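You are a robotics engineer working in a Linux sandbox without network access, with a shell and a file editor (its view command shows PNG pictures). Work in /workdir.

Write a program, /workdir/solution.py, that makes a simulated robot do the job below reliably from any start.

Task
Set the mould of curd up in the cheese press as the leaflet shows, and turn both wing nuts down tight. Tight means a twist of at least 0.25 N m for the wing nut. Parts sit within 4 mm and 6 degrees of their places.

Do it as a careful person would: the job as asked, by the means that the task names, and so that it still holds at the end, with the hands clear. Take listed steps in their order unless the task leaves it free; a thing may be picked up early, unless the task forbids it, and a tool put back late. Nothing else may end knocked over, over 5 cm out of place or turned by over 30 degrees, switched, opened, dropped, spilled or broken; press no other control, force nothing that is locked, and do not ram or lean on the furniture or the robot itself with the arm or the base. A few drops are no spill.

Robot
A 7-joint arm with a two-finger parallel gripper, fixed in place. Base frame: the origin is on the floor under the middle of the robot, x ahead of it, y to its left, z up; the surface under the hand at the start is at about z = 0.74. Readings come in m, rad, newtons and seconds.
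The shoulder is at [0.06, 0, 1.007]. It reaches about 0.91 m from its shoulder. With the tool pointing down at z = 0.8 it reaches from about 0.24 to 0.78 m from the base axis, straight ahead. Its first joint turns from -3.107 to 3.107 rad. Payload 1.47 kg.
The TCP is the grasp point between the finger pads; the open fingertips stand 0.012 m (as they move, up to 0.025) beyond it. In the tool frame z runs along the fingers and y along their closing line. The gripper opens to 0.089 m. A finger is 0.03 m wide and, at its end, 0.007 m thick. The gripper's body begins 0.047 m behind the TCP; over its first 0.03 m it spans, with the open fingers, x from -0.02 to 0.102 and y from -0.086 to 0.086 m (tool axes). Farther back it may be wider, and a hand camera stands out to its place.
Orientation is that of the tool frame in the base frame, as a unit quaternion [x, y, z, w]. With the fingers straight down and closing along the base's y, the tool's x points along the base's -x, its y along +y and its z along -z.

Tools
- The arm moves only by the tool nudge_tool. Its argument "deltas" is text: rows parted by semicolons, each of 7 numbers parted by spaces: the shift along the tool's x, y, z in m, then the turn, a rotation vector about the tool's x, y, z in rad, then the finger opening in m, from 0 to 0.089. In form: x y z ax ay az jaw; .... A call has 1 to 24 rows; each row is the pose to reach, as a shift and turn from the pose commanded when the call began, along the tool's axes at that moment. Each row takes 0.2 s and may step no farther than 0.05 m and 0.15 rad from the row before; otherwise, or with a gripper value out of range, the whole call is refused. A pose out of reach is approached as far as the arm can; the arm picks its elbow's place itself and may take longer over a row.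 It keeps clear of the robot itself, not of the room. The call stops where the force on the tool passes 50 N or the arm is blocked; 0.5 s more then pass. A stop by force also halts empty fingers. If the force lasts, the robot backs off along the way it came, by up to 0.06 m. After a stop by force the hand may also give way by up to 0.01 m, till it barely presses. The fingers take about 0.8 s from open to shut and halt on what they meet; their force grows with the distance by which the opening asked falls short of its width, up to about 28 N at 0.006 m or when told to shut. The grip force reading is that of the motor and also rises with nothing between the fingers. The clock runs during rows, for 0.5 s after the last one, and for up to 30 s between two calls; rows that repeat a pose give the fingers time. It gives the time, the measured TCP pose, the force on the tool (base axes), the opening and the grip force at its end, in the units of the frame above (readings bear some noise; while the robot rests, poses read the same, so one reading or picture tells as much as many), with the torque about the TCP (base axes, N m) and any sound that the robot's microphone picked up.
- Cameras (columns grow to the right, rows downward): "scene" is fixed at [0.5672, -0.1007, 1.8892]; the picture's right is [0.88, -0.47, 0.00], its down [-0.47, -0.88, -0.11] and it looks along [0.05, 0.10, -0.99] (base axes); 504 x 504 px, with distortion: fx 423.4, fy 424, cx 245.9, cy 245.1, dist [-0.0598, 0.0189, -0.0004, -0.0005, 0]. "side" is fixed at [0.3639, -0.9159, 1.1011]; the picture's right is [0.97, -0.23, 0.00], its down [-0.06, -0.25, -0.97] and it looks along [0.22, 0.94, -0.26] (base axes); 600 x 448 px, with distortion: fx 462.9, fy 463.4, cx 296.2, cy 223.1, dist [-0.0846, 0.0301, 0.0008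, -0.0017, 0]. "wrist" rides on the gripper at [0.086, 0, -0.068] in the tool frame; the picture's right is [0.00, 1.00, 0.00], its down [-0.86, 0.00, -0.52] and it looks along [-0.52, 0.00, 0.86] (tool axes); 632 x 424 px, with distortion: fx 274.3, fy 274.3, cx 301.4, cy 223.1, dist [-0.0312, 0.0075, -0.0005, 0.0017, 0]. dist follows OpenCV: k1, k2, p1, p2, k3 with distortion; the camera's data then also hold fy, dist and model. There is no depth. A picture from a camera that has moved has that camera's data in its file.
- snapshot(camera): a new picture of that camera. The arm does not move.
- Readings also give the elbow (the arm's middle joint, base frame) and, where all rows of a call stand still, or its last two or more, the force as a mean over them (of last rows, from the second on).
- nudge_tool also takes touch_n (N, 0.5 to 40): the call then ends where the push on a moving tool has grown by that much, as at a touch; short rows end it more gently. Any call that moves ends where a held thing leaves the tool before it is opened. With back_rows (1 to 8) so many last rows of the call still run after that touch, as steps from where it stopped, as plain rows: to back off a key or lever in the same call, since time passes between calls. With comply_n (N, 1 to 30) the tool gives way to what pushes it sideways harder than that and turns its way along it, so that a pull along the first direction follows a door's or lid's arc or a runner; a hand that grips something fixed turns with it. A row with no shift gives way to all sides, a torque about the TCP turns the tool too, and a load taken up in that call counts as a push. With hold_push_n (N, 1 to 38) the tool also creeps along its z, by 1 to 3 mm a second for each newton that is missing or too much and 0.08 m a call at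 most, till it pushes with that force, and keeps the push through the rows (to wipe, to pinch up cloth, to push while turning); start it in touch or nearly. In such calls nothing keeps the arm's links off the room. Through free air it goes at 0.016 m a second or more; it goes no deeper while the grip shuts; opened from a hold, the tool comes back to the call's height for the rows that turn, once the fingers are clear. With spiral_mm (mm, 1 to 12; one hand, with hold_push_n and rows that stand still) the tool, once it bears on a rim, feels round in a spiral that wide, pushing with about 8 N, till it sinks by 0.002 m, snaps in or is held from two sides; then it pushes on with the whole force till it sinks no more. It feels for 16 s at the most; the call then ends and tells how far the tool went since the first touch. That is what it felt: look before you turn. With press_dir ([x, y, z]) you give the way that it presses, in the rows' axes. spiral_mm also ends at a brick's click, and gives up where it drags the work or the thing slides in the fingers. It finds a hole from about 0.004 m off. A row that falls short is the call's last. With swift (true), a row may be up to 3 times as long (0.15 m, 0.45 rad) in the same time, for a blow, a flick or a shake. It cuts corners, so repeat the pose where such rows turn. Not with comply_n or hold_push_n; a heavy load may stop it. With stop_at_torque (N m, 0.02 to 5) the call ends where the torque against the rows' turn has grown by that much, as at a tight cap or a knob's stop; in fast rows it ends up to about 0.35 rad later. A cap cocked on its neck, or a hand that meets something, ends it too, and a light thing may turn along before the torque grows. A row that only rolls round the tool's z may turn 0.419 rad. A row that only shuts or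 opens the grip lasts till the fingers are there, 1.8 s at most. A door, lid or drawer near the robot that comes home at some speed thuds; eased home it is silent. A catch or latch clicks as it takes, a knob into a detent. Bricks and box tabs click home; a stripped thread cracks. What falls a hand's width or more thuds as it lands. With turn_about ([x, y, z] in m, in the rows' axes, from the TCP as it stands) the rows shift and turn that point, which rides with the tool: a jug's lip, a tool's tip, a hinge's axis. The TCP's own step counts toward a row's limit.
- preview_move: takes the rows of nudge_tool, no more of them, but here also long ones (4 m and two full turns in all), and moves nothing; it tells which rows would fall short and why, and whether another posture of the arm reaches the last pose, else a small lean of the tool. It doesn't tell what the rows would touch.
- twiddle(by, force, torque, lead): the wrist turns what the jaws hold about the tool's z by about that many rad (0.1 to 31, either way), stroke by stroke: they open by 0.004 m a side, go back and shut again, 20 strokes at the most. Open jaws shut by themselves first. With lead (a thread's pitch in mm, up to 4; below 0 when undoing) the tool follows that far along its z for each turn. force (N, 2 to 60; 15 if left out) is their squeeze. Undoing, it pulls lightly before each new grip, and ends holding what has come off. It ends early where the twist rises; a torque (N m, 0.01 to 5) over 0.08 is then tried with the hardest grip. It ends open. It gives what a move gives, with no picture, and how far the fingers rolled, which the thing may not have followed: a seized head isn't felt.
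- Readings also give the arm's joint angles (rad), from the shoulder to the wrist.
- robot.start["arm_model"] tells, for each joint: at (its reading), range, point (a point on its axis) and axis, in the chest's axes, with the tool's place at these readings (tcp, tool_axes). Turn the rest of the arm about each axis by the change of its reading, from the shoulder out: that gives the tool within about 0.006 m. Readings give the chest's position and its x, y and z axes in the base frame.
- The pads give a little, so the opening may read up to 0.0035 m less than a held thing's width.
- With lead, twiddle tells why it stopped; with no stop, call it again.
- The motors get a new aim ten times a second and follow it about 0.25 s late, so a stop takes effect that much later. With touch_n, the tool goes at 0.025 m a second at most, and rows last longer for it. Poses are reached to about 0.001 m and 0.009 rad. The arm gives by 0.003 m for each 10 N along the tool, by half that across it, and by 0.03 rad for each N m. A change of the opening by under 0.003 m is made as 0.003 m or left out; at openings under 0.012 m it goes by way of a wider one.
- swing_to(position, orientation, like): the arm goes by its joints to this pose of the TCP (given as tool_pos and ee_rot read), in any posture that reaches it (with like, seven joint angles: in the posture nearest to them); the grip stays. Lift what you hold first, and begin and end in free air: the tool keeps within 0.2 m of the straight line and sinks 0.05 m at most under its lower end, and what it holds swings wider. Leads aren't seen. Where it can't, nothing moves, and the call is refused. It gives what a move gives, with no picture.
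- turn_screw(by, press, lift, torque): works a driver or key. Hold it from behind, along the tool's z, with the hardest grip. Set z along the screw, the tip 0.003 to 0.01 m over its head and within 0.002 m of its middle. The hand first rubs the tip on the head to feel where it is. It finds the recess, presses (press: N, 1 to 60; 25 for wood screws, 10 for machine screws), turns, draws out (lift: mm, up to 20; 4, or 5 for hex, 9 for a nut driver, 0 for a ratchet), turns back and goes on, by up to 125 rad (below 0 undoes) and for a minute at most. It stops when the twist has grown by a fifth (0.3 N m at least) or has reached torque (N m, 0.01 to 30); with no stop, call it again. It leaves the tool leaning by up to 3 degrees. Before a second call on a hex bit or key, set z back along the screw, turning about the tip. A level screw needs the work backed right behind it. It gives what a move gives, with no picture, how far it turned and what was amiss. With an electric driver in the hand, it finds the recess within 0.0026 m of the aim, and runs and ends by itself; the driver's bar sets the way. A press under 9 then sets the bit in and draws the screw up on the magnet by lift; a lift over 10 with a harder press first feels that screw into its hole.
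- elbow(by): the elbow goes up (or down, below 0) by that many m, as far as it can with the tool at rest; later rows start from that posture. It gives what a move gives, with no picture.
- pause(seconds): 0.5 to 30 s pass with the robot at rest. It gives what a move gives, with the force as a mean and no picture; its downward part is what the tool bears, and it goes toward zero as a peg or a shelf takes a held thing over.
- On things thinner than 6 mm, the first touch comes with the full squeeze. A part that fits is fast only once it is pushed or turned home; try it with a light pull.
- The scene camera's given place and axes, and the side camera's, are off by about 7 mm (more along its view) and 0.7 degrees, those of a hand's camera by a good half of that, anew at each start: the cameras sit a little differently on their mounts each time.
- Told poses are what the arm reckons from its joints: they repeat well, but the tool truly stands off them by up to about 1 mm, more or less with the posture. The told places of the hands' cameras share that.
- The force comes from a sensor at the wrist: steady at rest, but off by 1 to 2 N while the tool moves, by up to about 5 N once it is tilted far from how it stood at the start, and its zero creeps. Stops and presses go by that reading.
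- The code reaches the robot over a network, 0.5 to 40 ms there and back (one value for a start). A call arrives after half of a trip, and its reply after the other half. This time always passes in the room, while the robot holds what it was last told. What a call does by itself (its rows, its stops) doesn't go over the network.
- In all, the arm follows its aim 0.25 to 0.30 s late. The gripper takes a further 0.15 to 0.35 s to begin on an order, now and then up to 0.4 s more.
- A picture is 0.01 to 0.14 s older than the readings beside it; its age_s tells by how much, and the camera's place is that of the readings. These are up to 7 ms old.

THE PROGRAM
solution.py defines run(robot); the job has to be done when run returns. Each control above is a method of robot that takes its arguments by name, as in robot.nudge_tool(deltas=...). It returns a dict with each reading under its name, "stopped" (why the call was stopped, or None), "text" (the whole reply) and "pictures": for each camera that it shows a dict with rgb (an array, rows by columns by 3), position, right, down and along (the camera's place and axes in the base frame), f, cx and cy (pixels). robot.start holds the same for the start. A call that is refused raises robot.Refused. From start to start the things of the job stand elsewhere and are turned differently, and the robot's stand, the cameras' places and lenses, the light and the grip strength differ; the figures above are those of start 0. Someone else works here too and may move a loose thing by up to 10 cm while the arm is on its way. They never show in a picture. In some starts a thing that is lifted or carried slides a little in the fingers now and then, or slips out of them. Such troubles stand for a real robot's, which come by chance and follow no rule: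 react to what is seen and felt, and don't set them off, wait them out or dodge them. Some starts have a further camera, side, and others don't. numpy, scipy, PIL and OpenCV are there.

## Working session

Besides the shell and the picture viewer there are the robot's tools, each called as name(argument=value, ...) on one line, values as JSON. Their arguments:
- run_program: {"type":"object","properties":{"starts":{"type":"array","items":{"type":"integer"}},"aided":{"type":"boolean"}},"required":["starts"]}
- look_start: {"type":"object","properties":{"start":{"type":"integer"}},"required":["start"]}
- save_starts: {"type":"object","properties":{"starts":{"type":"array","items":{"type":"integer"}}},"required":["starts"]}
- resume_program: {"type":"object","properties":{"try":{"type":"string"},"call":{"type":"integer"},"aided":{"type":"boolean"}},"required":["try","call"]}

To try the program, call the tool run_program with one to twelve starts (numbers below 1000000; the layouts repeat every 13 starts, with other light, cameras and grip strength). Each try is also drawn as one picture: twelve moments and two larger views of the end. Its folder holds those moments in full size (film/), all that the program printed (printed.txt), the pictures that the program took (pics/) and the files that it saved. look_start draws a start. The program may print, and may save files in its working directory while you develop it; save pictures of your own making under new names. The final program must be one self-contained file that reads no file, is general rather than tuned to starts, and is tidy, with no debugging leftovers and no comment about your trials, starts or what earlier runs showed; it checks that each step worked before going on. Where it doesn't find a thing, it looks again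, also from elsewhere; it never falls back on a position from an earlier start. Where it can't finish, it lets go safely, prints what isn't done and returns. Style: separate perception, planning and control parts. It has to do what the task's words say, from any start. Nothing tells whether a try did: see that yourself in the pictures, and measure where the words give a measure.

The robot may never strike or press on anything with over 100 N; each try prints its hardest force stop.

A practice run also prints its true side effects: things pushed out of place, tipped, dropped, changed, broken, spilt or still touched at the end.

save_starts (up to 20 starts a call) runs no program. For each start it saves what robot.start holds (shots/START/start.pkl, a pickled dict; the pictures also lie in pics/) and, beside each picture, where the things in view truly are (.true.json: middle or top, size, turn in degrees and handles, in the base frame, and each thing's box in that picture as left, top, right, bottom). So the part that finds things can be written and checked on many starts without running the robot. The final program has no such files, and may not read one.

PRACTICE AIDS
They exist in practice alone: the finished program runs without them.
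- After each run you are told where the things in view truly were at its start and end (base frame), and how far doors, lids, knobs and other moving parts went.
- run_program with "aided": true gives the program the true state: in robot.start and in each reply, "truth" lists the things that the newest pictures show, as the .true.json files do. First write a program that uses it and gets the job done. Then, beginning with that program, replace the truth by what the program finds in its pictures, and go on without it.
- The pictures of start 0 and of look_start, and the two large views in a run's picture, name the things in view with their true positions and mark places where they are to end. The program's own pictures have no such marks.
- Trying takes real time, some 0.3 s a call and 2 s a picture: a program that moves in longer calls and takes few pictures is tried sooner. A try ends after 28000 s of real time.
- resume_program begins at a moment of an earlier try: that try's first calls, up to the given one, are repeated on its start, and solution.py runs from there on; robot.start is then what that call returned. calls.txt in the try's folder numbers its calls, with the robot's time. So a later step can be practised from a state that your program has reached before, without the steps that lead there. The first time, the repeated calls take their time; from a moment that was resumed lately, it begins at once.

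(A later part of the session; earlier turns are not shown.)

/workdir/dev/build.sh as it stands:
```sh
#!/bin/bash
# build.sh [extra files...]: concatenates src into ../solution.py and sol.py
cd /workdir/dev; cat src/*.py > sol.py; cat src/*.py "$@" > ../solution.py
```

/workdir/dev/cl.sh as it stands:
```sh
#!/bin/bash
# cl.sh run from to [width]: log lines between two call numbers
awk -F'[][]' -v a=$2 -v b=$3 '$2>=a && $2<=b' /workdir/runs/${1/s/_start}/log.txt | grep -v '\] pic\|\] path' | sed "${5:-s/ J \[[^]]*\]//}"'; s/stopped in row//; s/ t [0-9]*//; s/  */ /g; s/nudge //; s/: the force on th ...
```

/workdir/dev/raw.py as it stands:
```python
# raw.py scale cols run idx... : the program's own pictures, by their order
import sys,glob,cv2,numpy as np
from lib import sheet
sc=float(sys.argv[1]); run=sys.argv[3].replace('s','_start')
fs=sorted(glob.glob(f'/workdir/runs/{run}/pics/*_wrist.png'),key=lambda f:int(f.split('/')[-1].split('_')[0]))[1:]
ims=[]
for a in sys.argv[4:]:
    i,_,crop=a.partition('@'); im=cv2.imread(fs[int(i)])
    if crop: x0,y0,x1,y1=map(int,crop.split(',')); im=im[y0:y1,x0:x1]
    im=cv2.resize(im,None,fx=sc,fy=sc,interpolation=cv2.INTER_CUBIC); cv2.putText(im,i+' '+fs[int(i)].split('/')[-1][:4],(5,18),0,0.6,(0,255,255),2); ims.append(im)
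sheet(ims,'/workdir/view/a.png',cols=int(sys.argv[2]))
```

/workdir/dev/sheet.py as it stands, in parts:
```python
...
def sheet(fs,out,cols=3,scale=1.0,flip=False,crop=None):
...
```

```bash
cd /workdir/dev && ./build.sh; ./cl.sh 024s112 10 130 170
```

```text
[10] 15 -> [ 591.8 -40.9 1040.5] F [0. 0. 0.1] M [-1. 0. -1.] gap 88.7 
[12] 15 -> [ 592.3 -41.2 1041. ] F [-0.1 0.1 -0.1] M [-2. -2. 0.] gap 88.7 
[13] calibrate [-1.2 -0.8 9.1] r[-0.4 0.1 0. ] 0.82 err[ 0.3 0.6 -0.4] yaw 0.2
[13] discover peg board ['[ 617.2 -321. 740.1] err[ 0.2 0. -7.9] yaw -0.2'] 0.3s
[13] discover whey tray ['[822.9 92.1 740.1] err[-0.3 0.3 -0.1] yaw 0.2'] 0.9s
[13] discover press bar ['[ 476.8 -302.3 740.1] err[-0.2 -0.3 0.1] yaw -0.4', '[ 377.3 -164.9 740.1] err[0.3 0.1 0.1] yaw 0.3'] 0.4s
[13] discover mould ['[720.4 269.7 740.1] err[ 0.5 -0.3 0.1]'] 1.2s
[13] discover follower ['[658.8 149.7 740.1] err[-0.2 -0.3 0.1]'] 1.3s
[13] discover pusher block ['[494. 368. 740.1] err[0.2 0. 0.1]'] 3.7s
[13] discover whey cup ['[428.4 111.4 740.1] err[ 0.4 0.4 -0.4]'] 2.2s
[13] discover leaflet ['[ 725.7 -366.6 740.1]'] 1.5s
[14] 16 -> [ 566.1 -289.9 900.4] F [ 0.5 -0.1 0.4] M [4. 9. 0.] gap 88.7 
[15] discover washer ['[ 605.8 -258. 748.1] err[0.8 0. 0.1]', '[ 594. -316.8 748.1] err[-0. 0.2 0.1]'] 0.2s
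[15] discover wing nut ['[ 577.3 -405.1 748.1] err[ 0.3 -0.1 -0.4] yaw -0.1', '[ 628.2 -379.7 748.1] err[ 0.2 0.3 -0.4] yaw -0.5'] 0.7s
[15] discover spring ['[ 651.6 -241.7 748.1] err[ 0.9 -0.7 0.1]', '[ 641. -295.2 748.1] err[ 0.3 -0.2 0.1]'] 0.1s
[15] ===== whey cup 36
[15] grasp whey cup tilt 0 roll -0.0 bend 0.5 spare 155 0.3s
[16] 1 -> [ 565.7 -290.8 900.7] F [-0.2 -0.2 0.1] M [ 4. -2. 2.] gap 60.9 
[17] 22 -> [427.8 111.2 837.7] F [0.1 0. 0. ] M [ 1. 0. -1.] gap 60.9 
[18] confirm whey cup 0.85 0.85 d [-0. -0. 0.] err[ 0.5 0.6 -0.4]
[19] 3 -> [427.3 111.7 812.2] F [-0.4 -0.2 0.1] M [ 3. -4. 0.] gap 60.9 
[20] 1 -> [428.3 111.1 812.1] F [-0.1 -0.4 -0.4] M [ 4. -1. -2.] gap 60.9 
[21] 1 -> [428.5 111.9 812.1] F [ 0. 0.2 -0.1] M [-2. 0. -1.] gap 60.9 
[22] 1 -> [428.6 111.9 812. ] F [-0.1 -0.1 -0.4] M [ 2. -2. 0.] gap 60.9 
[23] 13 touch=6 -> [428.1 112. 771.4] F [-0.1 -0.2 -0.1] M [ 3. -1. 0.] gap 60.9 
[24] 1 -> [428.2 112.1 771.7] F [ 0. -0.2 -0.1] M [ 2. -1. 0.] gap 60.9 
[25] 1 -> [428.2 112.1 771.7] F [-0.1 -0.2 0.1] M [ 2. -1. 0.] gap 60.9 
[26] 1 -> [428.9 110.7 771.7] F [ 0.1 -0.1 -0.4] M [1. 1. 0.] gap 60.9 
[27] confirm whey cup 0.78 0.77 d [0.2 0.3 0. ] err[ 0.7 0.9 -0.4]
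[28] 1 -> [428.9 110.8 771.8] F [ 0.1 0. -0.4] M [1. 0. 0.] gap 44.5 
[29] confirm whey cup 0.69 0.68 d [ 0.5 -0.8 0. ] err[-0. 0.8 -0.4]
[30] 6 touch=15 -> [428.8 111.5 799.6] F [-0.2 0.1 -0.4] M [-2. -4. -1.] gap 44.5 
[31] 11 -> [535. -30.9 818.5] F [-0.1 0.1 -0.3] M [-2. -1. 0.] gap 44.5 
[32] in_hand whey cup [0. 0. 0.] [-0. 0. 0.] 0.67 0.72 0.71 0.21 0.20 err[1.2 0. 0.3]
[32] confirm_press 0.39 0.39 d [ 0.2 -0.1 0. ] -0.01 err[ 0.5 0.5 -0.4] yaw 0.1
[33] 5 touch=6 -> [534.6 -31.3 796.2] F [-0.1 0.1 -0.4] M [-1. -1. 0.] gap 44.5 
[34] 1 -> [534.6 -31.3 796.6] F [ 0. 0. -0.3] M [-1. 0. 0.] gap 44.5 
[35] 1 -> [534.4 -29.9 796.3] F [ 0. -0.2 -0.5] M [ 2. -1. -1.] gap 44.5 
[36] 1 -> [534.4 -30.1 796.3] F [-0.2 -0.1 -0.4] M [ 2. -3. 0.] gap 44.5 
[37] 16 touch=4 -> [535.2 -30.3 786.7] F [-0.1 -0.2 0.2] M [3. 1. 0.] gap 44.5 STOP 14 touch
[38] 1 -> [535.2 -30.3 786.7] F [ 0. -0.1 -0.3] M [1. 0. 0.] gap 60.5 
[39] 5 -> [534.6 -30.6 851.5] F [-0.3 0. -0.3] M [ 1. -4. -1.] gap 60.5 
[40] confirm_press 0.47 0.49 d [ 0.2 -0.1 0. ] -0.03 err[ 0.7 0.4 -0.4] yaw 0.1
[40] confirm whey cup 0.84 0.85 d [0.7 0.2 0. ] err[ 0.5 -0.4 0.1]
[40] seated whey cup [ -0.4 -87.4 15.5] r[ 0. 0. -0.]
[40] ===== whey tray 61
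[40] grasp whey tray tilt 15 roll -1.0 bend 0.9 spare 32 0.0s
[41] 1 -> [534.6 -30.7 851.4] F [-0.2 0. -0.3] M [ 1. -4. 0.] gap 39.4 
[42] 24 -> [746.6 139.2 901.1] F [0. 0.1 0.3] M [ 0. -1. 0.] gap 39.4 
[43] 4 -> [770.1 144.5 822.7] F [-0.5 -0.2 0.2] M [ 4. -5. 1.] gap 39.4 
[44] confirm whey tray 0.96 0.96 d [ 0. -0. 0.] err[-0. -0.3 -0.1] yaw 0.1
[45] 3 -> [770.1 144. 797.2] F [ 0.3 0.1 -0.2] M [-1. 4. -1.] gap 39.4 
[46] 1 -> [769.9 144.1 797.2] F [ 0.3 0. -0.2] M [ 0. 5. -1.] gap 39.4 
[47] 1 -> [770.5 143.8 796.9] F [ 0.1 -0.2 0.2] M [3. 4. 0.] gap 39.4 
[48] 11 touch=6 -> [770.1 144.2 768.9] F [-0.1 0. -0.1] M [ 0. -2. 0.] gap 39.4 
[49] 1 -> [770.1 144.2 769.1] F [ 0.1 0.1 -0.2] M [-2. 0. 0.] gap 39.4 
[50] confirm whey tray 0.65 0.65 d [-0. -0.4 0. ] err[-0. -0.6 -0.1] yaw -0.0
[51] 1 -> [771.1 144. 768.9] F [-0.1 0.2 0. ] M [ 0. 6. -1.] gap 24.1 
[52] confirm whey tray 0.70 0.65 d [0.5 0.2 0. ] err[ 0.6 -0. -0.1] yaw -0.2
[53] 6 touch=15 -> [770.3 144.2 797.4] F [-0.1 0.1 -1.4] M [ 5. 5. -1.] gap 24.1 
[54] 24 -> [490. 142.8 867.7] F [-0.4 -0.1 -1.2] M [4. 3. 1.] gap 24.1 
[55] 13 -> [548.6 -33. 850.4] F [ 0. 0. -1.6] M [0. 7. 0.] gap 24.1 
[56] in_hand whey tray [0. 0. 0.] [0. 0. 0.] 0.64 0.94 0.95 0.67 0.15 err[ 0.8 0.9 -0.5] yaw 0.0
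[56] confirm_press 0.60 0.60 d [0. 0.2 0. ] -0.00 err[ 0.8 0.6 -0.4] yaw 0.1
[57] 5 touch=6 -> [547.5 -33.2 828.3] F [-0.2 -0.2 -0.8] M [7. 9. 1.] gap 24.1 
[58] 1 -> [548.5 -33.2 827.8] F [-0.2 0.1 -1.3] M [1. 7. 0.] gap 24.1 
[59] 13 touch=4 -> [548.8 -33.3 820.8] F [-0.5 0.2 0.8] M [-4. 9. -1.] gap 24.1 STOP 10 touch
[60] 1 -> [548.7 -33.3 820.7] F [0.1 0.3 0.5] M [-4. 4. -1.] gap 39.4 
[61] 4 -> [548.9 -33.8 874.3] F [-0.7 0. 0. ] M [ 0. -9. -1.] gap 39.4 
[62] confirm_press 0.46 0.51 d [-0.3 0. 0. ] -0.01 err[ 0.5 0.6 -0.4] yaw 0.1
[62] confirm whey tray 0.85 0.85 d [ 0.4 -0.3 0. ] err[ 0.6 0.2 -0.1] yaw -0.1
[62] seated whey tray [ 0.2 0.4 52. ] r[ 0. 0. -0.2]
[62] ===== mould 93
[62] grasp mould tilt 30 roll 0.4 bend 0.4 spare 109 0.5s
[63] 23 -> [718.6 269.3 863.5] F [-0.4 0. 0.5] M [-1. -3. -1.] gap 39.4 
[64] 1 -> [718.8 268.8 863.6] F [-0.3 0.4 0.4] M [-6. -3. -4.] gap 88.7 
[65] confirm mould 0.95 0.95 d [ 0. -0. 0.] err[ 0.6 -0.1 0.1]
[66] 3 -> [719.2 269.5 839.3] F [-0.6 0.3 0.5] M [-6. -4. -4.] gap 88.7 
[67] 1 -> [718.8 269.6 839. ] F [-0.7 0.2 0.3] M [-4. -8. -5.] gap 88.7 
[68] 1 -> [719.8 269.8 839.2] F [-0.7 0.3 0.5] M [-6. -6. -5.] gap 88.7 
[69] 1 -> [719.7 269.5 840.1] F [-0.4 0. 0.3] M [-1. -4. -3.] gap 88.7 
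[70] 14 touch=6 -> [719.7 268.8 793.4] F [-0.6 0.1 0.6] M [-5. -5. -4.] gap 88.7 
[71] 1 -> [719.8 269.7 793.3] F [-0.4 0. 0.5] M [-3. -2. -2.] gap 88.7 
[72] 1 -> [720.1 269.5 792.5] F [-0.3 0.1 -0.2] M [ 0. -4. -3.] gap 88.7 
[73] 1 -> [720.1 269.5 792.9] F [-0.7 0.1 0.3] M [-1. -7. -4.] gap 88.7 
[74] confirm mould 0.95 0.95 d [-0.1 -0. 0. ] err[ 0.5 -0.1 0.1]
[75] 1 -> [719.9 269.6 792.5] F [-0.6 -0.2 0.2] M [ 3. -5. -5.] gap 81.9 
[76] confirm mould 0.96 0.96 d [0.1 0. 0. ] err[-0.3 0.9 0.1]
[77] 6 touch=15 -> [720. 269.2 820.9] F [-0.7 0.3 -2.2] M [-4. -7. -4.] gap 81.9 
[78] 24 -> [554.5 -34.4 883.3] F [ 0.2 -0.3 -2.5] M [1. 3. 2.] gap 81.9 
[79] 3 -> [620.8 -46. 885. ] F [-0.1 0.1 -1.7] M [ 2. 4. -1.] gap 81.9 
[80] in_hand mould [0. 0. 0.] [-0. -0. -0.] 0.92 0.92 0.92 0.39 0.19 err[ 0.5 -0.4 -0.4]
[80] confirm_press 0.74 0.74 d [ 0.2 -0.1 0. ] 0.01 err[ 0.7 0.6 -0.4] yaw 0.1
[81] 5 touch=6 -> [620.4 -47.1 863.7] F [ 0. 0.2 -1.9] M [-1. 5. -2.] gap 81.9 
[82] 1 -> [620.7 -46.8 865.1] F [-0.5 0.3 -2. ] M [-3. -2. -2.] gap 81.9 
[83] 20 touch=4 -> [621.1 -46.5 848.7] F [ 0.3 0.3 -2. ] M [-3. 7. -3.] gap 81.9 STOP 17 touch
[84] 1 -> [621.1 -46.5 848.9] F [0.1 0. 0.4] M [-1. 5. -1.] gap 88.7 
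[85] 5 -> [620.5 -46.5 921.4] F [-0.2 0.1 0.8] M [-1. 4. -1.] gap 88.7 
[86] confirm_press 0.73 0.74 d [-0.1 -0.1 0. ] -0.00 err[ 0.6 0.4 -0.4] yaw 0.1
[86] confirm mould 0.92 0.92 d [0.5 0.4 0. ] err[0.6 0.1 0.1]
[86] seated mould [-0.5 0.4 56. ] r[0. 0. 0.]
[86] ===== follower 126
[87] 13 -> [ 478.2 -33.2 1190.6] F [0.2 0. 0.1] M [ 1. 4. -1.] gap 88.7 
[88] swing 1 -> [ 478.4 -34.3 1190.2] F [0. 0.4 0.6] M [-4. 2. -1.] gap 88.7 
[88] UNWOUND [-0.1 -0.5 -0. 2. -0. 1.2 0. ]
[88] grasp follower tilt 10 roll 0.0 bend 0.6 spare 152 0.5s
[89] 1 -> [ 478.4 -34.5 1190.2] F [0. 0.3 0.6] M [-4. 4. -2.] gap 32.3 
[90] 21 -> [656.4 147.4 840.1] F [-0.2 0.6 -0.2] M [-8. -3. -2.] gap 32.3 
[91] confirm follower 0.81 0.81 d [-0. 0. 0.] err[0.1 0.1 0.1]
[92] 3 -> [657. 147.4 815.5] F [0.1 0.4 0.1] M [-5. 2. -1.] gap 32.3 
[93] 1 -> [656.7 148.4 815.3] F [-0.1 0.4 0.1] M [-6. -1. -1.] gap 32.3 
[94] 1 -> [655.9 149.6 815.4] F [0.2 0.5 0.1] M [-8. 3. -2.] gap 32.3 
[95] 1 -> [655.9 149.5 815.3] F [0.2 0.5 0.1] M [-7. 3. -1.] gap 32.3 
[96] 12 touch=6 -> [656.2 149.2 781.6] F [0. 0.3 0. ] M [-4. -1. -1.] gap 32.3 
[97] confirm follower 0.94 0.94 d [-0.4 -0.1 0. ] err[-0.3 0. 0.1]
[98] 1 -> [656.1 149.1 781.5] F [0.1 0.5 0. ] M [-6. 6. 0.] gap 18.0 
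[99] confirm follower 0.94 0.95 d [-0. -0.4 0. ] err[0.1 0.7 0.1]
[100] 6 touch=15 -> [656.1 149. 810.1] F [-0.1 0.5 -0.8] M [-8. -1. -2.] gap 18.0 
[101] 24 -> [597.3 -43.5 931.7] F [ 0.5 0.6 -0.7] M [-10. 5. -2.] gap 18.0 
[102] 1 -> [619.4 -46.7 934.5] F [ 0.1 0.5 -0.4] M [-9. 0. -1.] gap 18.0 
[103] in_hand follower [0. 0. 0.] [ 0. -0. 0.] 0.58 0.60 0.59 0.35 0.30 err[0.3 0.4 0.1]
[103] confirm_press 0.65 0.67 d [-0. -0. 0.] 0.04 err[ 0.6 0.4 -0.4] yaw 0.2
[104] 5 touch=6 -> [618.7 -47.1 912.1] F [ 0.2 0.4 -0.7] M [-6. 2. -1.] gap 18.0 
[105] 1 -> [618.9 -46.8 912.4] F [ 0.3 0.6 -0.5] M [-7. 4. -3.] gap 18.0 
[106] 1 -> [618.8 -46.8 912.3] F [ 0. 0.2 -0.7] M [-3. -1. -2.] gap 18.0 
[107] 1 -> [617.9 -46.8 912.1] F [ 0.3 0. -0.5] M [-1. 5. -1.] gap 18.0 
[108] 24 touch=4 -> [618.1 -45.9 879.4] F [0.6 0.5 0.5] M [-10. 5. 0.] gap 18.0 STOP 22 touch
[109] 1 -> [618.1 -45.9 879.3] F [0.4 0.5 0.2] M [-8. 7. -1.] gap 32.0 
[110] 4 -> [618.1 -46.1 938.9] F [0.3 0.2 0. ] M [-4. 5. -1.] gap 32.0 
[111] confirm_press 0.61 0.61 d [0.1 0. 0. ] -0.02 err[ 0.7 0.4 -0.4] yaw 0.1
[111] confirm follower 0.64 0.63 d [-0.1 0.7 0. ] err[0.1 0.6 0.1]
[111] seated follower [-0.8 -0.2 98. ] r[ 0. 0. -0.]
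[111] ===== pusher block 161
[111] grasp pusher block tilt 5 roll 0.1 bend 0.6 spare 177 0.4s
[112] 24 -> [492.3 322.9 855. ] F [ 0.2 0.8 -0.3] M [-10. 1. 0.] gap 32.0 
[113] 3 -> [493.8 367.4 850.3] F [ 0.3 0.2 -0.5] M [-4. 5. 0.] gap 32.0 
[114] 1 -> [494. 367.3 850.3] F [ 0.5 0.4 -0.3] M [-7. 7. -1.] gap 66.0 
[115] confirm pusher block 0.98 0.98 d [-0. 0. 0.] err[0.1 0.1 0.1]
[116] 3 -> [493.6 367.7 824.9] F [ 0.4 0.4 -0.2] M [-6. 6. 1.] gap 66.0 
[117] 1 -> [493.4 367.7 826.5] F [ 0.3 0.5 -0.2] M [-7. 6. 0.] gap 66.0 
[118] 1 -> [493.2 366.5 824.9] F [ 0.1 0.7 -0.1] M [-11. 3. -1.] gap 66.0 
[119] 1 -> [493.7 367.1 826.2] F [0.6 0.5 0. ] M [-9. 9. -1.] gap 66.0 
[120] 13 touch=6 -> [493.6 367.3 790.8] F [0.7 0.3 0.2] M [-4. 11. 1.] gap 66.0 
[121] 1 -> [493.6 367.4 791. ] F [0.8 0.3 0.2] M [-5. 12. 1.] gap 66.0 
[122] 1 -> [493.9 367.2 789.4] F [ 0.5 0.7 -0.2] M [-10. 7. 0.] gap 66.0 
[123] 1 -> [492.8 367.4 789.9] F [ 0.5 0.8 -0.1] M [-12. 8. 0.] gap 66.0 
[124] confirm pusher block 0.99 0.99 d [-0.1 0.4 0. ] err[0. 0.5 0.1]
[125] 1 -> [492.8 367.2 789.9] F [ 0.6 0.8 -0.2] M [-12. 10. 0.] gap 49.6 
[126] confirm pusher block 0.91 0.90 d [-0. 0.4 0. ] err[0.1 0.6 0.1]
[127] 6 touch=15 -> [493. 367.6 817.8] F [ 0.6 0.5 -0.8] M [-8. 8. 0.] gap 49.6 
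[128] 24 -> [531.3 -31.1 939.7] F [ 0. 0.5 -0.7] M [-8. 1. 0.] gap 49.6 
[129] 4 -> [619.5 -48.6 949. ] F [ 0.5 0.4 -0.6] M [-7. 6. 0.] gap 49.6 
[130] in_hand pusher block [0. 0. 0.] [ 0. -0. 0.] 0.69 0.70 0.70 0.30 0.27 err[0.7 0.7 0.2]
[130] confirm_press 0.85 0.90 d [-0. 0.1 0. ] 0.04 err[ 0.7 0.5 -0.4] yaw 0.2
```

```bash
cd /workdir/dev && cat > probe.py <<'EOF'
import numpy as np
np.set_printoptions(precision=1, suppress=True, linewidth=200)
def run(robot):
    s=robot.start
    print('tool',np.array(s['tool_pos'])*1e3,np.round(s['ee_rot'],4).tolist(),'F',s['force'],'M',s['moment'],'gap',s['finger_gap'],s.get('stopped'))
    o=robot.snapshot(camera='wrist')
    for t in o.get('truth') or []:
        if t['name'] in ('cheese press base','whey tray','whey cup'): print({k:v for k,v in t.items() if k in('name','centre','yaw','tilt','size')})
    robot.snapshot(camera='side')
EOF
cp probe.py ../solution.py
```

```text
(no output)
```

resume_program(try="023_start112", call=51, aided=true)

```text
start 112: the program ran to its end; ended at 99 s after 2 calls; force stops 0; side effects: press tray is still touched; picture: runs/025_start112/film.png
truly, at the start (base frame, m): cheese press base middle [0.591, -0.042, 0.864], turned -101.0 degrees; whey cup middle [0.428, 0.111, 0.757], turned -70.0 degrees; whey tray middle [0.814, 0.101, 0.749], turned -135.0 degrees; cheese mould middle [0.72, 0.27, 0.776], turned -95.0 degrees; mould follower middle [0.659, 0.15, 0.758], turned -98.0 degrees; pusher block middle [0.494, 0.368, 0.764], turned -129.0 degrees; press bar middle [0.377, -0.165, 0.748], turned -70.0 degrees; press spring middle [0.651, -0.241, 0.768], turned -101.0 degrees; thrust washer middle [0.605, -0.258, 0.752], turned -101.0 degrees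; press bar middle [0.477, -0.302, 0.748], turned -105.0 degrees; press spring middle [0.641, -0.295, 0.768], turned -101.0 degrees; thrust washer middle [0.594, -0.317, 0.752], turned -101.0 degrees; wing nut middle [0.628, -0.38, 0.761], turned -101.0 degrees; wing nut middle [0.577, -0.405, 0.761], turned -101.0 degrees; peg board middle [0.617, -0.321, 0.752], turned -101.0 degrees
truly, at the end (base frame, m): cheese press base middle [0.591, -0.042, 0.864], turned -101.0 degrees; whey cup middle [0.535, -0.031, 0.772], turned -96.0 degrees; whey tray middle [0.606, -0.045, 0.804], turned -101.0 degrees; cheese mould middle [0.72, 0.27, 0.776], turned -95.0 degrees; mould follower middle [0.659, 0.15, 0.758], turned -98.0 degrees; pusher block middle [0.494, 0.368, 0.764], turned -129.0 degrees; press bar middle [0.377, -0.165, 0.748], turned -70.0 degrees; press spring middle [0.651, -0.241, 0.768], turned -101.0 degrees; thrust washer middle [0.605, -0.258, 0.752], turned -101.0 degrees; press bar middle [0.477, -0.302, 0.748], turned -105.0 degrees; press spring middle [0.641, -0.295, 0.768], turned -101.0 degrees; thrust washer middle [0.594, -0.317, 0.752], turned -101.0 degrees; wing nut middle [0.628, -0.38, 0.761], turned -101.0 degrees; wing nut middle [0.577, -0.405, 0.761], turned -101.0 degrees; peg board middle [0.617, -0.321, 0.752], turned -101.0 degrees; leaflet middle [0.82, -0.376, 0.873], turned -95.0 degrees
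tool [546.6 -33.1 827.7] [0.988, -0.093, 0.126, 0.011] F [-2.6, -1.4, 8.8] M [-0.01, -0.08, 0.04] gap 0.0241 None
{'name': 'cheese press base', 'centre': [0.591, -0.042, 0.864], 'size': [0.216, 0.184, 0.247], 'yaw': -101.0, 'tilt': 0}
{'name': 'whey cup', 'centre': [0.535, -0.031, 0.772], 'size': [0.045, 0.045, 0.033], 'yaw': -96.0, 'tilt': 0}
{'name': 'whey tray', 'centre': [0.606, -0.045, 0.804], 'size': [0.112, 0.13, 0.018], 'yaw': -101.0, 'tilt': 3}
```

resume_program(try="023_start112", call=52, aided=true)

```text
start 112: the program ran to its end; ended at 101 s after 2 calls; force stops 0; side effects: press tray is still touched; picture: runs/026_start112/film.png
truly, at the start (base frame, m): cheese press base middle [0.591, -0.042, 0.864], turned -101.0 degrees; whey cup middle [0.428, 0.111, 0.757], turned -70.0 degrees; whey tray middle [0.814, 0.101, 0.749], turned -135.0 degrees; cheese mould middle [0.72, 0.27, 0.776], turned -95.0 degrees; mould follower middle [0.659, 0.15, 0.758], turned -98.0 degrees; pusher block middle [0.494, 0.368, 0.764], turned -129.0 degrees; press bar middle [0.377, -0.165, 0.748], turned -70.0 degrees; press spring middle [0.651, -0.241, 0.768], turned -101.0 degrees; thrust washer middle [0.605, -0.258, 0.752], turned -101.0 degrees; press bar middle [0.477, -0.302, 0.748], turned -105.0 degrees; press spring middle [0.641, -0.295, 0.768], turned -101.0 degrees; thrust washer middle [0.594, -0.317, 0.752], turned -101.0 degrees; wing nut middle [0.628, -0.38, 0.761], turned -101.0 degrees; wing nut middle [0.577, -0.405, 0.761], turned -101.0 degrees; peg board middle [0.617, -0.321, 0.752], turned -101.0 degrees
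truly, at the end (base frame, m): cheese press base middle [0.591, -0.042, 0.864], turned -101.0 degrees; whey cup middle [0.535, -0.031, 0.772], turned -96.0 degrees; whey tray middle [0.605, -0.045, 0.805], turned -101.0 degrees; cheese mould middle [0.72, 0.27, 0.776], turned -95.0 degrees; mould follower middle [0.659, 0.15, 0.758], turned -98.0 degrees; pusher block middle [0.494, 0.368, 0.764], turned -129.0 degrees; press bar middle [0.377, -0.165, 0.748], turned -70.0 degrees; press spring middle [0.651, -0.241, 0.768], turned -101.0 degrees; thrust washer middle [0.605, -0.258, 0.752], turned -101.0 degrees; press bar middle [0.477, -0.302, 0.748], turned -105.0 degrees; press spring middle [0.641, -0.295, 0.768], turned -101.0 degrees; thrust washer middle [0.594, -0.317, 0.752], turned -101.0 degrees; wing nut middle [0.628, -0.38, 0.761], turned -101.0 degrees; wing nut middle [0.577, -0.405, 0.761], turned -101.0 degrees; peg board middle [0.617, -0.321, 0.752], turned -101.0 degrees; leaflet middle [0.82, -0.376, 0.873], turned -95.0 degrees
tool [545.9 -32.8 827.3] [0.987, -0.093, 0.127, 0.011] F [-0.7, 0.0, 0.9] M [0.03, 0.0, -0.01] gap 0.0241 stopped in row 5: the force on the tool changed by as much as was asked; the commanded pose now lies on the row's line, as far along as the tool got
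{'name': 'cheese press base', 'centre': [0.591, -0.042, 0.864], 'size': [0.216, 0.184, 0.247], 'yaw': -101.0, 'tilt': 0}
{'name': 'whey cup', 'centre': [0.535, -0.031, 0.772], 'size': [0.045, 0.045, 0.033], 'yaw': -96.0, 'tilt': 0}
{'name': 'whey tray', 'centre': [0.605, -0.045, 0.805], 'size': [0.112, 0.13, 0.018], 'yaw': -101.0, 'tilt': 2}
```

resume_program(try="023_start112", call=54, aided=true)

```text
start 112: the program ran to its end; ended at 107 s after 2 calls; force stops 0; side effects: press tray is still touched; picture: runs/027_start112/film.png
truly, at the start (base frame, m): cheese press base middle [0.591, -0.042, 0.864], turned -101.0 degrees; whey cup middle [0.428, 0.111, 0.757], turned -70.0 degrees; whey tray middle [0.814, 0.101, 0.749], turned -135.0 degrees; cheese mould middle [0.72, 0.27, 0.776], turned -95.0 degrees; mould follower middle [0.659, 0.15, 0.758], turned -98.0 degrees; pusher block middle [0.494, 0.368, 0.764], turned -129.0 degrees; press bar middle [0.377, -0.165, 0.748], turned -70.0 degrees; press spring middle [0.651, -0.241, 0.768], turned -101.0 degrees; thrust washer middle [0.605, -0.258, 0.752], turned -101.0 degrees; press bar middle [0.477, -0.302, 0.748], turned -105.0 degrees; press spring middle [0.641, -0.295, 0.768], turned -101.0 degrees; thrust washer middle [0.594, -0.317, 0.752], turned -101.0 degrees; wing nut middle [0.628, -0.38, 0.761], turned -101.0 degrees; wing nut middle [0.577, -0.405, 0.761], turned -101.0 degrees; peg board middle [0.617, -0.321, 0.752], turned -101.0 degrees
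truly, at the end (base frame, m): cheese press base middle [0.591, -0.042, 0.864], turned -101.0 degrees; whey cup middle [0.535, -0.031, 0.772], turned -96.0 degrees; whey tray middle [0.608, -0.046, 0.802], turned -101.0 degrees; cheese mould middle [0.72, 0.27, 0.776], turned -95.0 degrees; mould follower middle [0.659, 0.15, 0.758], turned -98.0 degrees; pusher block middle [0.494, 0.368, 0.764], turned -129.0 degrees; press bar middle [0.377, -0.165, 0.748], turned -70.0 degrees; press spring middle [0.651, -0.241, 0.768], turned -101.0 degrees; thrust washer middle [0.605, -0.258, 0.752], turned -101.0 degrees; press bar middle [0.477, -0.302, 0.748], turned -105.0 degrees; press spring middle [0.641, -0.295, 0.768], turned -101.0 degrees; thrust washer middle [0.594, -0.317, 0.752], turned -101.0 degrees; wing nut middle [0.628, -0.38, 0.761], turned -101.0 degrees; wing nut middle [0.577, -0.405, 0.761], turned -101.0 degrees; peg board middle [0.617, -0.321, 0.752], turned -101.0 degrees; leaflet middle [0.82, -0.376, 0.873], turned -95.0 degrees
tool [548.  -33.  821.2] [0.985, -0.099, 0.14, 0.019] F [-0.5, 0.1, 0.7] M [0.02, 0.04, -0.01] gap 0.0241 stopped in row 4: the force on the tool changed by as much as was asked; the commanded pose now lies on the row's line, as far along as the tool got
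{'name': 'cheese press base', 'centre': [0.591, -0.042, 0.864], 'size': [0.216, 0.184, 0.247], 'yaw': -101.0, 'tilt': 0}
{'name': 'whey cup', 'centre': [0.535, -0.031, 0.772], 'size': [0.045, 0.045, 0.033], 'yaw': -96.0, 'tilt': 0}
{'name': 'whey tray', 'centre': [0.608, -0.046, 0.802], 'size': [0.112, 0.13, 0.018], 'yaw': -101.0, 'tilt': 1}
```

resume_program(try="023_start112", call=48, aided=true)

```text
start 112: the program ran to its end; ended at 97 s after 2 calls; force stops 0; side effects: press tray is still touched; picture: runs/028_start112/film.png
truly, at the start (base frame, m): cheese press base middle [0.591, -0.042, 0.864], turned -101.0 degrees; whey cup middle [0.428, 0.111, 0.757], turned -70.0 degrees; whey tray middle [0.814, 0.101, 0.749], turned -135.0 degrees; cheese mould middle [0.72, 0.27, 0.776], turned -95.0 degrees; mould follower middle [0.659, 0.15, 0.758], turned -98.0 degrees; pusher block middle [0.494, 0.368, 0.764], turned -129.0 degrees; press bar middle [0.377, -0.165, 0.748], turned -70.0 degrees; press spring middle [0.651, -0.241, 0.768], turned -101.0 degrees; thrust washer middle [0.605, -0.258, 0.752], turned -101.0 degrees; press bar middle [0.477, -0.302, 0.748], turned -105.0 degrees; press spring middle [0.641, -0.295, 0.768], turned -101.0 degrees; thrust washer middle [0.594, -0.317, 0.752], turned -101.0 degrees; wing nut middle [0.628, -0.38, 0.761], turned -101.0 degrees; wing nut middle [0.577, -0.405, 0.761], turned -101.0 degrees; peg board middle [0.617, -0.321, 0.752], turned -101.0 degrees
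truly, at the end (base frame, m): cheese press base middle [0.591, -0.042, 0.864], turned -101.0 degrees; whey cup middle [0.535, -0.031, 0.772], turned -96.0 degrees; whey tray middle [0.606, -0.045, 0.804], turned -101.0 degrees; cheese mould middle [0.72, 0.27, 0.776], turned -95.0 degrees; mould follower middle [0.659, 0.15, 0.758], turned -98.0 degrees; pusher block middle [0.494, 0.368, 0.764], turned -129.0 degrees; press bar middle [0.377, -0.165, 0.748], turned -70.0 degrees; press spring middle [0.651, -0.241, 0.768], turned -101.0 degrees; thrust washer middle [0.605, -0.258, 0.752], turned -101.0 degrees; press bar middle [0.477, -0.302, 0.748], turned -105.0 degrees; press spring middle [0.641, -0.295, 0.768], turned -101.0 degrees; thrust washer middle [0.594, -0.317, 0.752], turned -101.0 degrees; wing nut middle [0.628, -0.38, 0.761], turned -101.0 degrees; wing nut middle [0.577, -0.405, 0.761], turned -101.0 degrees; peg board middle [0.617, -0.321, 0.752], turned -101.0 degrees; leaflet middle [0.82, -0.376, 0.873], turned -95.0 degrees
tool [546.3 -33.2 827.7] [0.987, -0.093, 0.132, 0.011] F [-0.1, -0.4, 2.6] M [-0.08, -0.12, 0.03] gap 0.0241 None
{'name': 'cheese press base', 'centre': [0.591, -0.042, 0.864], 'size': [0.216, 0.184, 0.247], 'yaw': -101.0, 'tilt': 0}
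{'name': 'whey cup', 'centre': [0.535, -0.031, 0.772], 'size': [0.045, 0.045, 0.033], 'yaw': -96.0, 'tilt': 0}
{'name': 'whey tray', 'centre': [0.606, -0.045, 0.804], 'size': [0.112, 0.13, 0.018], 'yaw': -101.0, 'tilt': 3}
```

resume_program(try="023_start112", call=99, aided=true)

```text
start 112: the program ran to its end; ended at 238 s after 2 calls; force stops 0; side effects: none; picture: runs/029_start112/film.png
truly, at the start (base frame, m): cheese press base middle [0.591, -0.042, 0.864], turned -101.0 degrees; whey cup middle [0.428, 0.111, 0.757], turned -70.0 degrees; whey tray middle [0.814, 0.101, 0.749], turned -135.0 degrees; cheese mould middle [0.72, 0.27, 0.776], turned -95.0 degrees; mould follower middle [0.659, 0.15, 0.758], turned -98.0 degrees; pusher block middle [0.494, 0.368, 0.764], turned -129.0 degrees; press bar middle [0.377, -0.165, 0.748], turned -70.0 degrees; press spring middle [0.651, -0.241, 0.768], turned -101.0 degrees; thrust washer middle [0.605, -0.258, 0.752], turned -101.0 degrees; press bar middle [0.477, -0.302, 0.748], turned -105.0 degrees; press spring middle [0.641, -0.295, 0.768], turned -101.0 degrees; thrust washer middle [0.594, -0.317, 0.752], turned -101.0 degrees; wing nut middle [0.628, -0.38, 0.761], turned -101.0 degrees; wing nut middle [0.577, -0.405, 0.761], turned -101.0 degrees; peg board middle [0.617, -0.321, 0.752], turned -101.0 degrees
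truly, at the end (base frame, m): cheese press base middle [0.59, -0.042, 0.864], turned -101.0 degrees; whey cup middle [0.533, -0.031, 0.772], turned -96.0 degrees; whey tray middle [0.608, -0.045, 0.801], turned -101.0 degrees; cheese mould middle [0.72, 0.27, 0.776], turned -95.0 degrees; mould follower middle [0.659, 0.15, 0.758], turned -98.0 degrees; pusher block middle [0.494, 0.368, 0.764], turned -129.0 degrees; press bar middle [0.377, -0.165, 0.748], turned -70.0 degrees; press spring middle [0.651, -0.241, 0.768], turned -101.0 degrees; thrust washer middle [0.605, -0.258, 0.752], turned -101.0 degrees; press bar middle [0.477, -0.302, 0.748], turned -105.0 degrees; press spring middle [0.641, -0.295, 0.768], turned -101.0 degrees; thrust washer middle [0.594, -0.317, 0.752], turned -101.0 degrees; wing nut middle [0.628, -0.38, 0.761], turned -101.0 degrees; wing nut middle [0.577, -0.405, 0.761], turned -101.0 degrees; peg board middle [0.617, -0.321, 0.752], turned -101.0 degrees; leaflet middle [0.82, -0.376, 0.873], turned -95.0 degrees
tool [549.  -33.7 874.3] [0.987, -0.093, 0.131, 0.011] F [0.5, 0.6, -0.3] M [-0.1, 0.07, -0.02] gap 0.0394 None
{'name': 'cheese press base', 'centre': [0.59, -0.042, 0.864], 'size': [0.216, 0.184, 0.247], 'yaw': -101.0, 'tilt': 0}
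{'name': 'whey cup', 'centre': [0.533, -0.031, 0.772], 'size': [0.045, 0.045, 0.033], 'yaw': -96.0, 'tilt': 0}
{'name': 'whey tray', 'centre': [0.608, -0.045, 0.801], 'size': [0.112, 0.13, 0.018], 'yaw': -101.0, 'tilt': 0}
```

```bash
cd /workdir/dev && ./build.sh; python - <<'EOF'
import cv2,glob
from lib import sheet
ims=[]
for r in (28,25,27,29):
    fs=sorted(glob.glob(f'/workdir/runs/0{r}_start112/pics/*_side.png')); im=cv2.imread(fs[-1]); print(fs[-1],im.shape)
    ims.append(cv2.resize(im[170:290,230:390],None,fx=4,fy=4,interpolation=cv2.INTER_CUBIC))
ims.append(cv2.resize(cv2.imread('/workdir/runs/023_start112/pics/041_wrist.png'),(640,480)))
ims.append(cv2.resize(cv2.imread(sorted(glob.glob(f'/workdir/runs/025_start112/pics/*_wrist.png'))[-1]),(640,480)))
sheet(ims,'/workdir/view/a.png',cols=2)
EOF
cat src/50_arm.py
```

```text
/workdir/runs/028_start112/pics/062_side.png (448, 600, 3)
/workdir/runs/025_start112/pics/066_side.png (448, 600, 3)
/workdir/runs/027_start112/pics/071_side.png (448, 600, 3)
/workdir/runs/029_start112/pics/126_side.png (448, 600, 3)
# ======================================================================================
# Control: moves
# ======================================================================================

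class Mishap(Exception):
    """A step has gone wrong and may be tried again."""


class Failure(Exception):
    """The job cannot be finished."""


@dataclass
class Strain:
    """What bears on the hand, and how far it is off its commanded place, both seen from above."""
    push: np.ndarray
    twist: float
    give: np.ndarray

    def __sub__(self, other):
        return Strain(self.push - other.push, self.twist - other.twist, self.give - other.give)

    @property
    def off_centre(self):
        """The shift that would relieve the hand. The joints hold against a light push."""
        way = unit(self.push)
        gave = max(self.give @ way, 0) if length(self.push) > 2.5 else 0
        return way * min(0.3 * MM * length(self.push) + gave, 8 * MM)


class Arm:
    """Moves the tool to poses in the base frame and keeps the newest readings."""
    MOST_ROWS = 24

    def __init__(self, robot):
        self.robot, self.reach = robot, Reach(robot.start)
        self.opening = WIDE_OPEN
        self._note(robot.start)

    def _note(self, reply, aim=None, leeway=1):
        """Takes a call's readings. The aim is the commanded pose, from which rows count."""
        self.tool = pose(reply["tool_pos"], Rotation.from_quat(reply["ee_rot"]).as_rotvec())
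        self.force, self.moment = np.array(reply["force"]), np.array(reply["moment"])
        self.gap, self.joints = reply["finger_gap"], np.array(reply["joint angles"])
        stopped = reply["stopped"]
        if aim is not None and not stopped and not alike(self.tool, aim, 0.006 * leeway, 0.03 * leeway):
            stopped = "it fell short"
        self.aim = self.tool if aim is None or stopped else aim
        return stopped

    def _call(self, control, **arguments):
        try:
            return control(**arguments)
        except self.robot.Refused as refusal:
            raise Mishap(f"the robot refused a move ({refusal})") from refusal

    def strain(self):
        return Strain(self.force[:2], self.moment[2], (self.tool - self.aim)[:2, 3])

    def follow(self, poses, leeway=1, **options):
        """Goes through the poses, one row each. Gives the reason if it was stopped or fell short.

        A hand that grips something fixed may end farther off than a free one: by so many times, its leeway.
        """
        for first in range(0, len(poses), self.MOST_ROWS):
            targets = poses[first:first + self.MOST_ROWS]
            steps = [inverse(self.aim) @ target for target in targets]
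            rows = [[*step[:3, 3], *turn_of(step), self.opening] for step in steps]
            text = "; ".join(" ".join(f"{value:.5f}" for value in row) for row in rows)
            reply = self._call(self.robot.nudge_tool, deltas=text, **options)
            if stopped := self._note(reply, targets[-1], leeway):
                return stopped
        return None

    def go(self, *waypoints, stride=0.032, turn=0.12, **options):
        if stopped := self.follow(self.reach.through(self.aim, waypoints, stride, turn), **options):
            raise Mishap(f"a move did not end as planned ({stopped.split(';')[0]})")

    def settle(self, target, within=0.5 * MM):
        """Goes to a pose nearby, and corrects what it misses as far as the joints allow."""
        if not alike(self.aim, target, 0.1 * MM, 0.001):
            self.go(target, stride=0.01)
        for _ in range(3):
            if not alike(self.tool, target, within, 10 * within):
                miss = inverse(target) @ self.tool
                self.aim = target @ pose(miss[:3, 3] / 2, turn_of(miss) / 2)
                self.follow([target])

    def lower(self, stages, force):
        """Goes straight down by (depth, stride) stages. Tells whether it met something."""
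        poses, depth = [], 0.0
        for end, stride in stages:
            if end > depth:
                poses += [raised(self.aim, -way) for way in spaced(depth, end, stride)[1:]]
                depth = end
        return self.follow(poses, touch_n=force) is not None

    def lift(self, height, stride=0.015, **options):
        return self.follow([raised(self.aim, way) for way in spaced(0, height, stride)[1:]], **options)

    def bear_down(self, poses, force, **options):
        """Goes through the poses while it pushes down with the force."""
        self.follow(poses, hold_push_n=force, press_dir=(-self.aim[2, :3]).tolist(), **options)
        self.count_from_here()

    def count_from_here(self, axes=UP):
        """Takes the measured place for the commanded one, along the axes in which a push has changed it."""
        self.aim = moved(self.aim, (self.tool - self.aim)[:3, 3] * axes)

    def set_jaws(self, opening):
        if opening != self.opening:
            self.opening = opening
            if self.follow([self.aim]):
                self.follow([self.aim])

    def swing(self, target):
        """Goes to a pose in free air by the joints, and ends with the elbow up."""
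        like = [self.reach.bearing(target[:3, 3]), 0.3, 0, 1.6, 0, 1.2, -self.reach.attitude(target)[1]]
        self._note(self._call(self.robot.swing_to, position=target[:3, 3].tolist(), like=list(map(float, like)),
                              orientation=Rotation.from_matrix(target[:3, :3]).as_quat().tolist()))

    def winding(self):
        """How far the upper arm and the forearm are turned about their own length; 1 is far."""
        return max(abs(self.joints[2]), abs(self.joints[4]) / 1.2)

    def picture(self):
        return Picture(self.robot.snapshot(camera="wrist")["pictures"]["wrist"], self.tool, self.gap)


class Hand:
    """The arm among the things: it takes clear ways and knows what it holds."""

    def __init__(self, arm, scene):
        self.arm, self.scene, self.pilot = arm, scene, Pilot(arm.reach, scene)
        self.load = None        # the held thing, in the tool's frame

    def held(self):
        """The held thing in the base frame."""
        return Thing(self.load.shape, self.arm.tool @ self.load.pose)

    def holds(self):
        return self.load is not None and self.arm.gap > self.arm.opening + 1.5 * MM

    def travel(self, target):
        way = self.pilot.path(self.arm.aim, self.arm.reach.within(target), self.arm.gap, self.load)
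        if way is None:
            raise Mishap("there is no clear way for the hand")
        self.arm.go(*way)

    def rise(self, least, force):
        """Goes straight up till the hand and its load are clear. Tells whether nothing held it back."""
        height = max(self.pilot.clearing(self.arm.tool, self.arm.gap, self.load), least)
        return self.arm.lift(height, stride=5 * MM, touch_n=force) is None

    def overview(self, bearing, height=0.35):
        """A pose above all things."""
        place = self.arm.reach.place(bearing, 0.87 - height, self.scene.table + height)
        return tool_pose(place, bearing, 25 * DEG)

    def unwind(self, limit=1.0):
        """Brings the arm back to its plain posture, high in the air, if it is wound up beyond the limit."""
        if self.arm.winding() < limit:
            return False
        high = self.overview(self.arm.reach.bearing(self.arm.tool[:3, 3]), 0.45)
        self.travel(moved(self.arm.aim, (high - self.arm.aim)[:3, 3]))
        for height in 0, 0.08:
            with suppress(Mishap):
                self.arm.swing(raised(high, height))
                break
        return True
```

View /workdir/view/a.png

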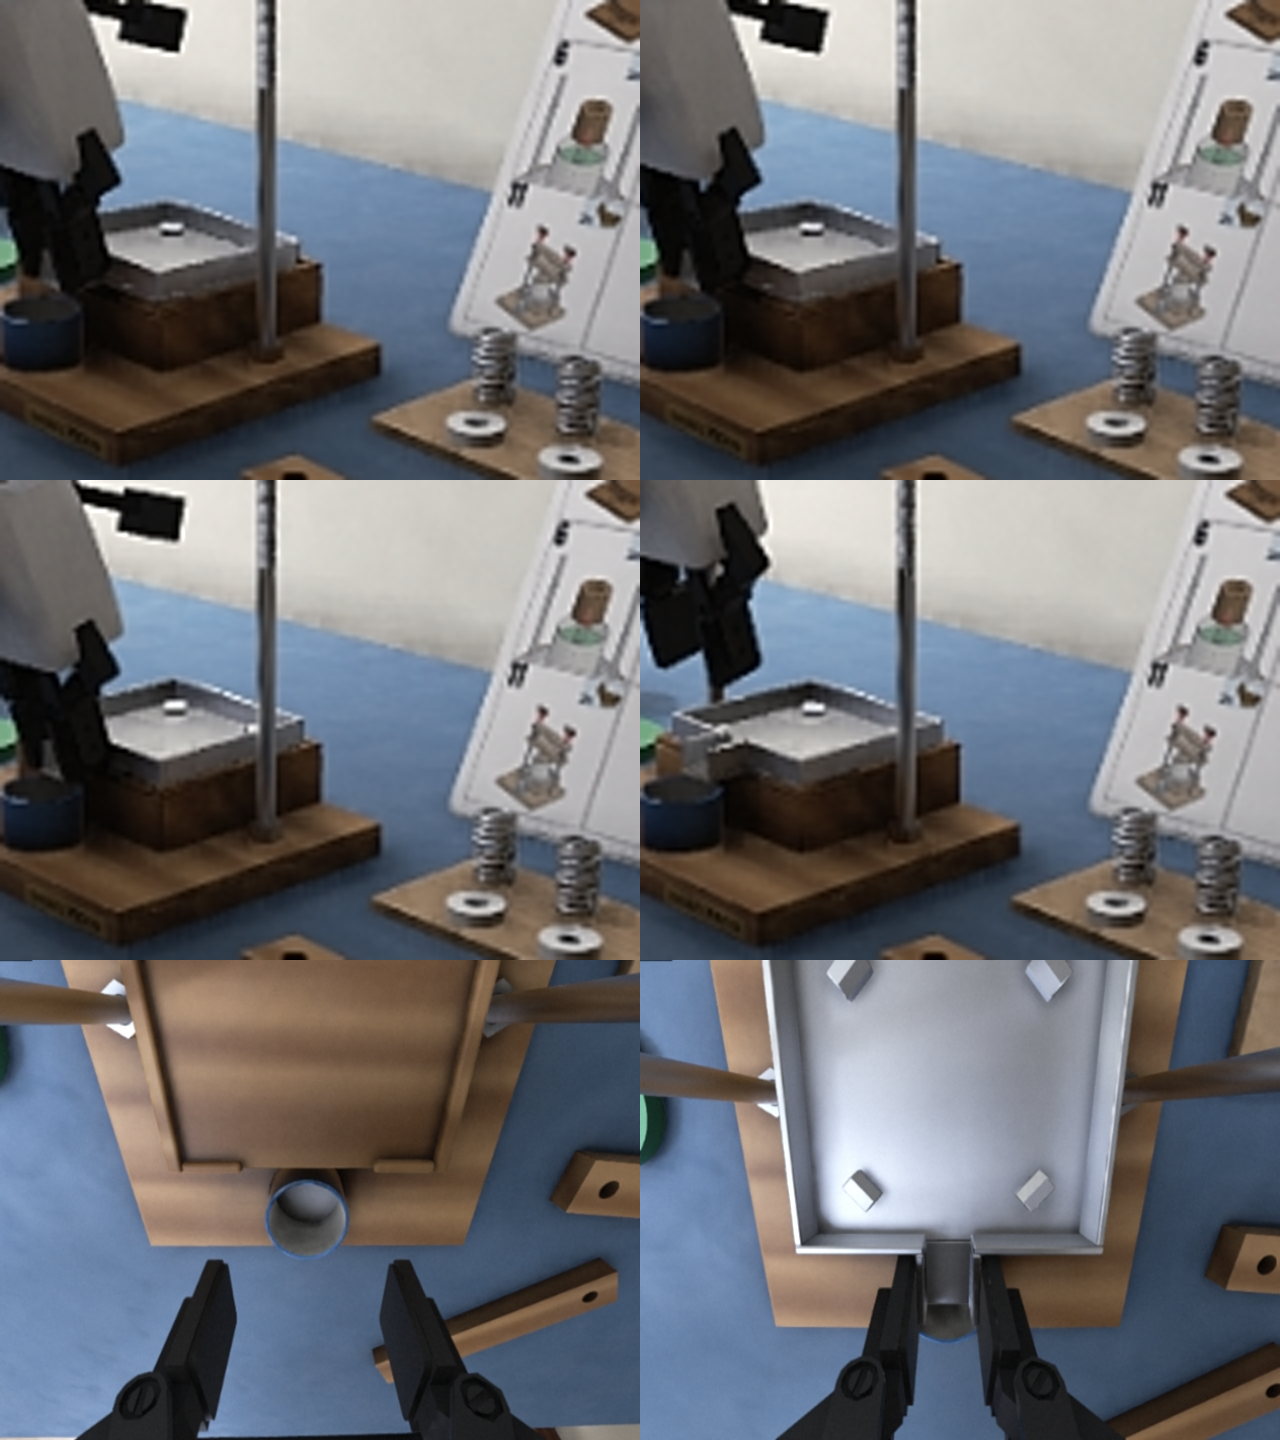

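```bash
cd /workdir/dev && grep snapshot ../runs/023_start112/calls.txt | awk '{printf "%d:%s ", NR-1,$1}' | cut -c150-1300; python raw.py 0.33 9 023s112 $(seq 40 129)
```

```text
9 27:111 28:115 29:124 30:129 31:138 32:140 33:144 34:155 35:159 36:165 37:167 38:171 39:182 40:185 41:194 42:196 43:203 44:205 45:207 46:209 47:212 48:225 49:227 50:229 51:231 52:234 53:243 54:245 55:248 56:260 57:263 58:269 59:271 60:275 61:284 62:288 63:297 64:299 65:302 66:311 67:314 68:320 69:322 70:326 71:337 72:340 73:349 74:351 75:359 76:361 77:363 78:365 79:368 80:375 81:377 82:380 83:388 84:390 85:396 86:398 87:401 88:412 89:415 90:423 91:425 92:432 93:434 94:436 95:438 96:441 97:448 98:450 99:457 100:459 101:461 102:463 103:466 104:473 105:475 106:479 107:532 108:540 109:542 110:546 111:560 112:574 113:594 114:596 115:598 116:600 117:603 118:609 119:611 120:614 121:628 122:644 123:665 124:667 125:669 126:671 127:674 128:683 129:685 130:692 131:694 132:696 133:698 134:701 135:714 136:716 137:718 138:720 139:723 140:729 141:731 142:734 143:749 144:763 145:783 146:785 147:787 148:789 149:792 150:795 151:797 152:800 153:815 154:831 155:852 156:854 157:856 158:858 159:861 160:870 161:872 162:875 163:889 164:905 165:925 166:927 167:929 168:931 169:934 170:938 171:940 172:943 173:957 174:971 175:991 176:993 177:995 178:997 179:10
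```

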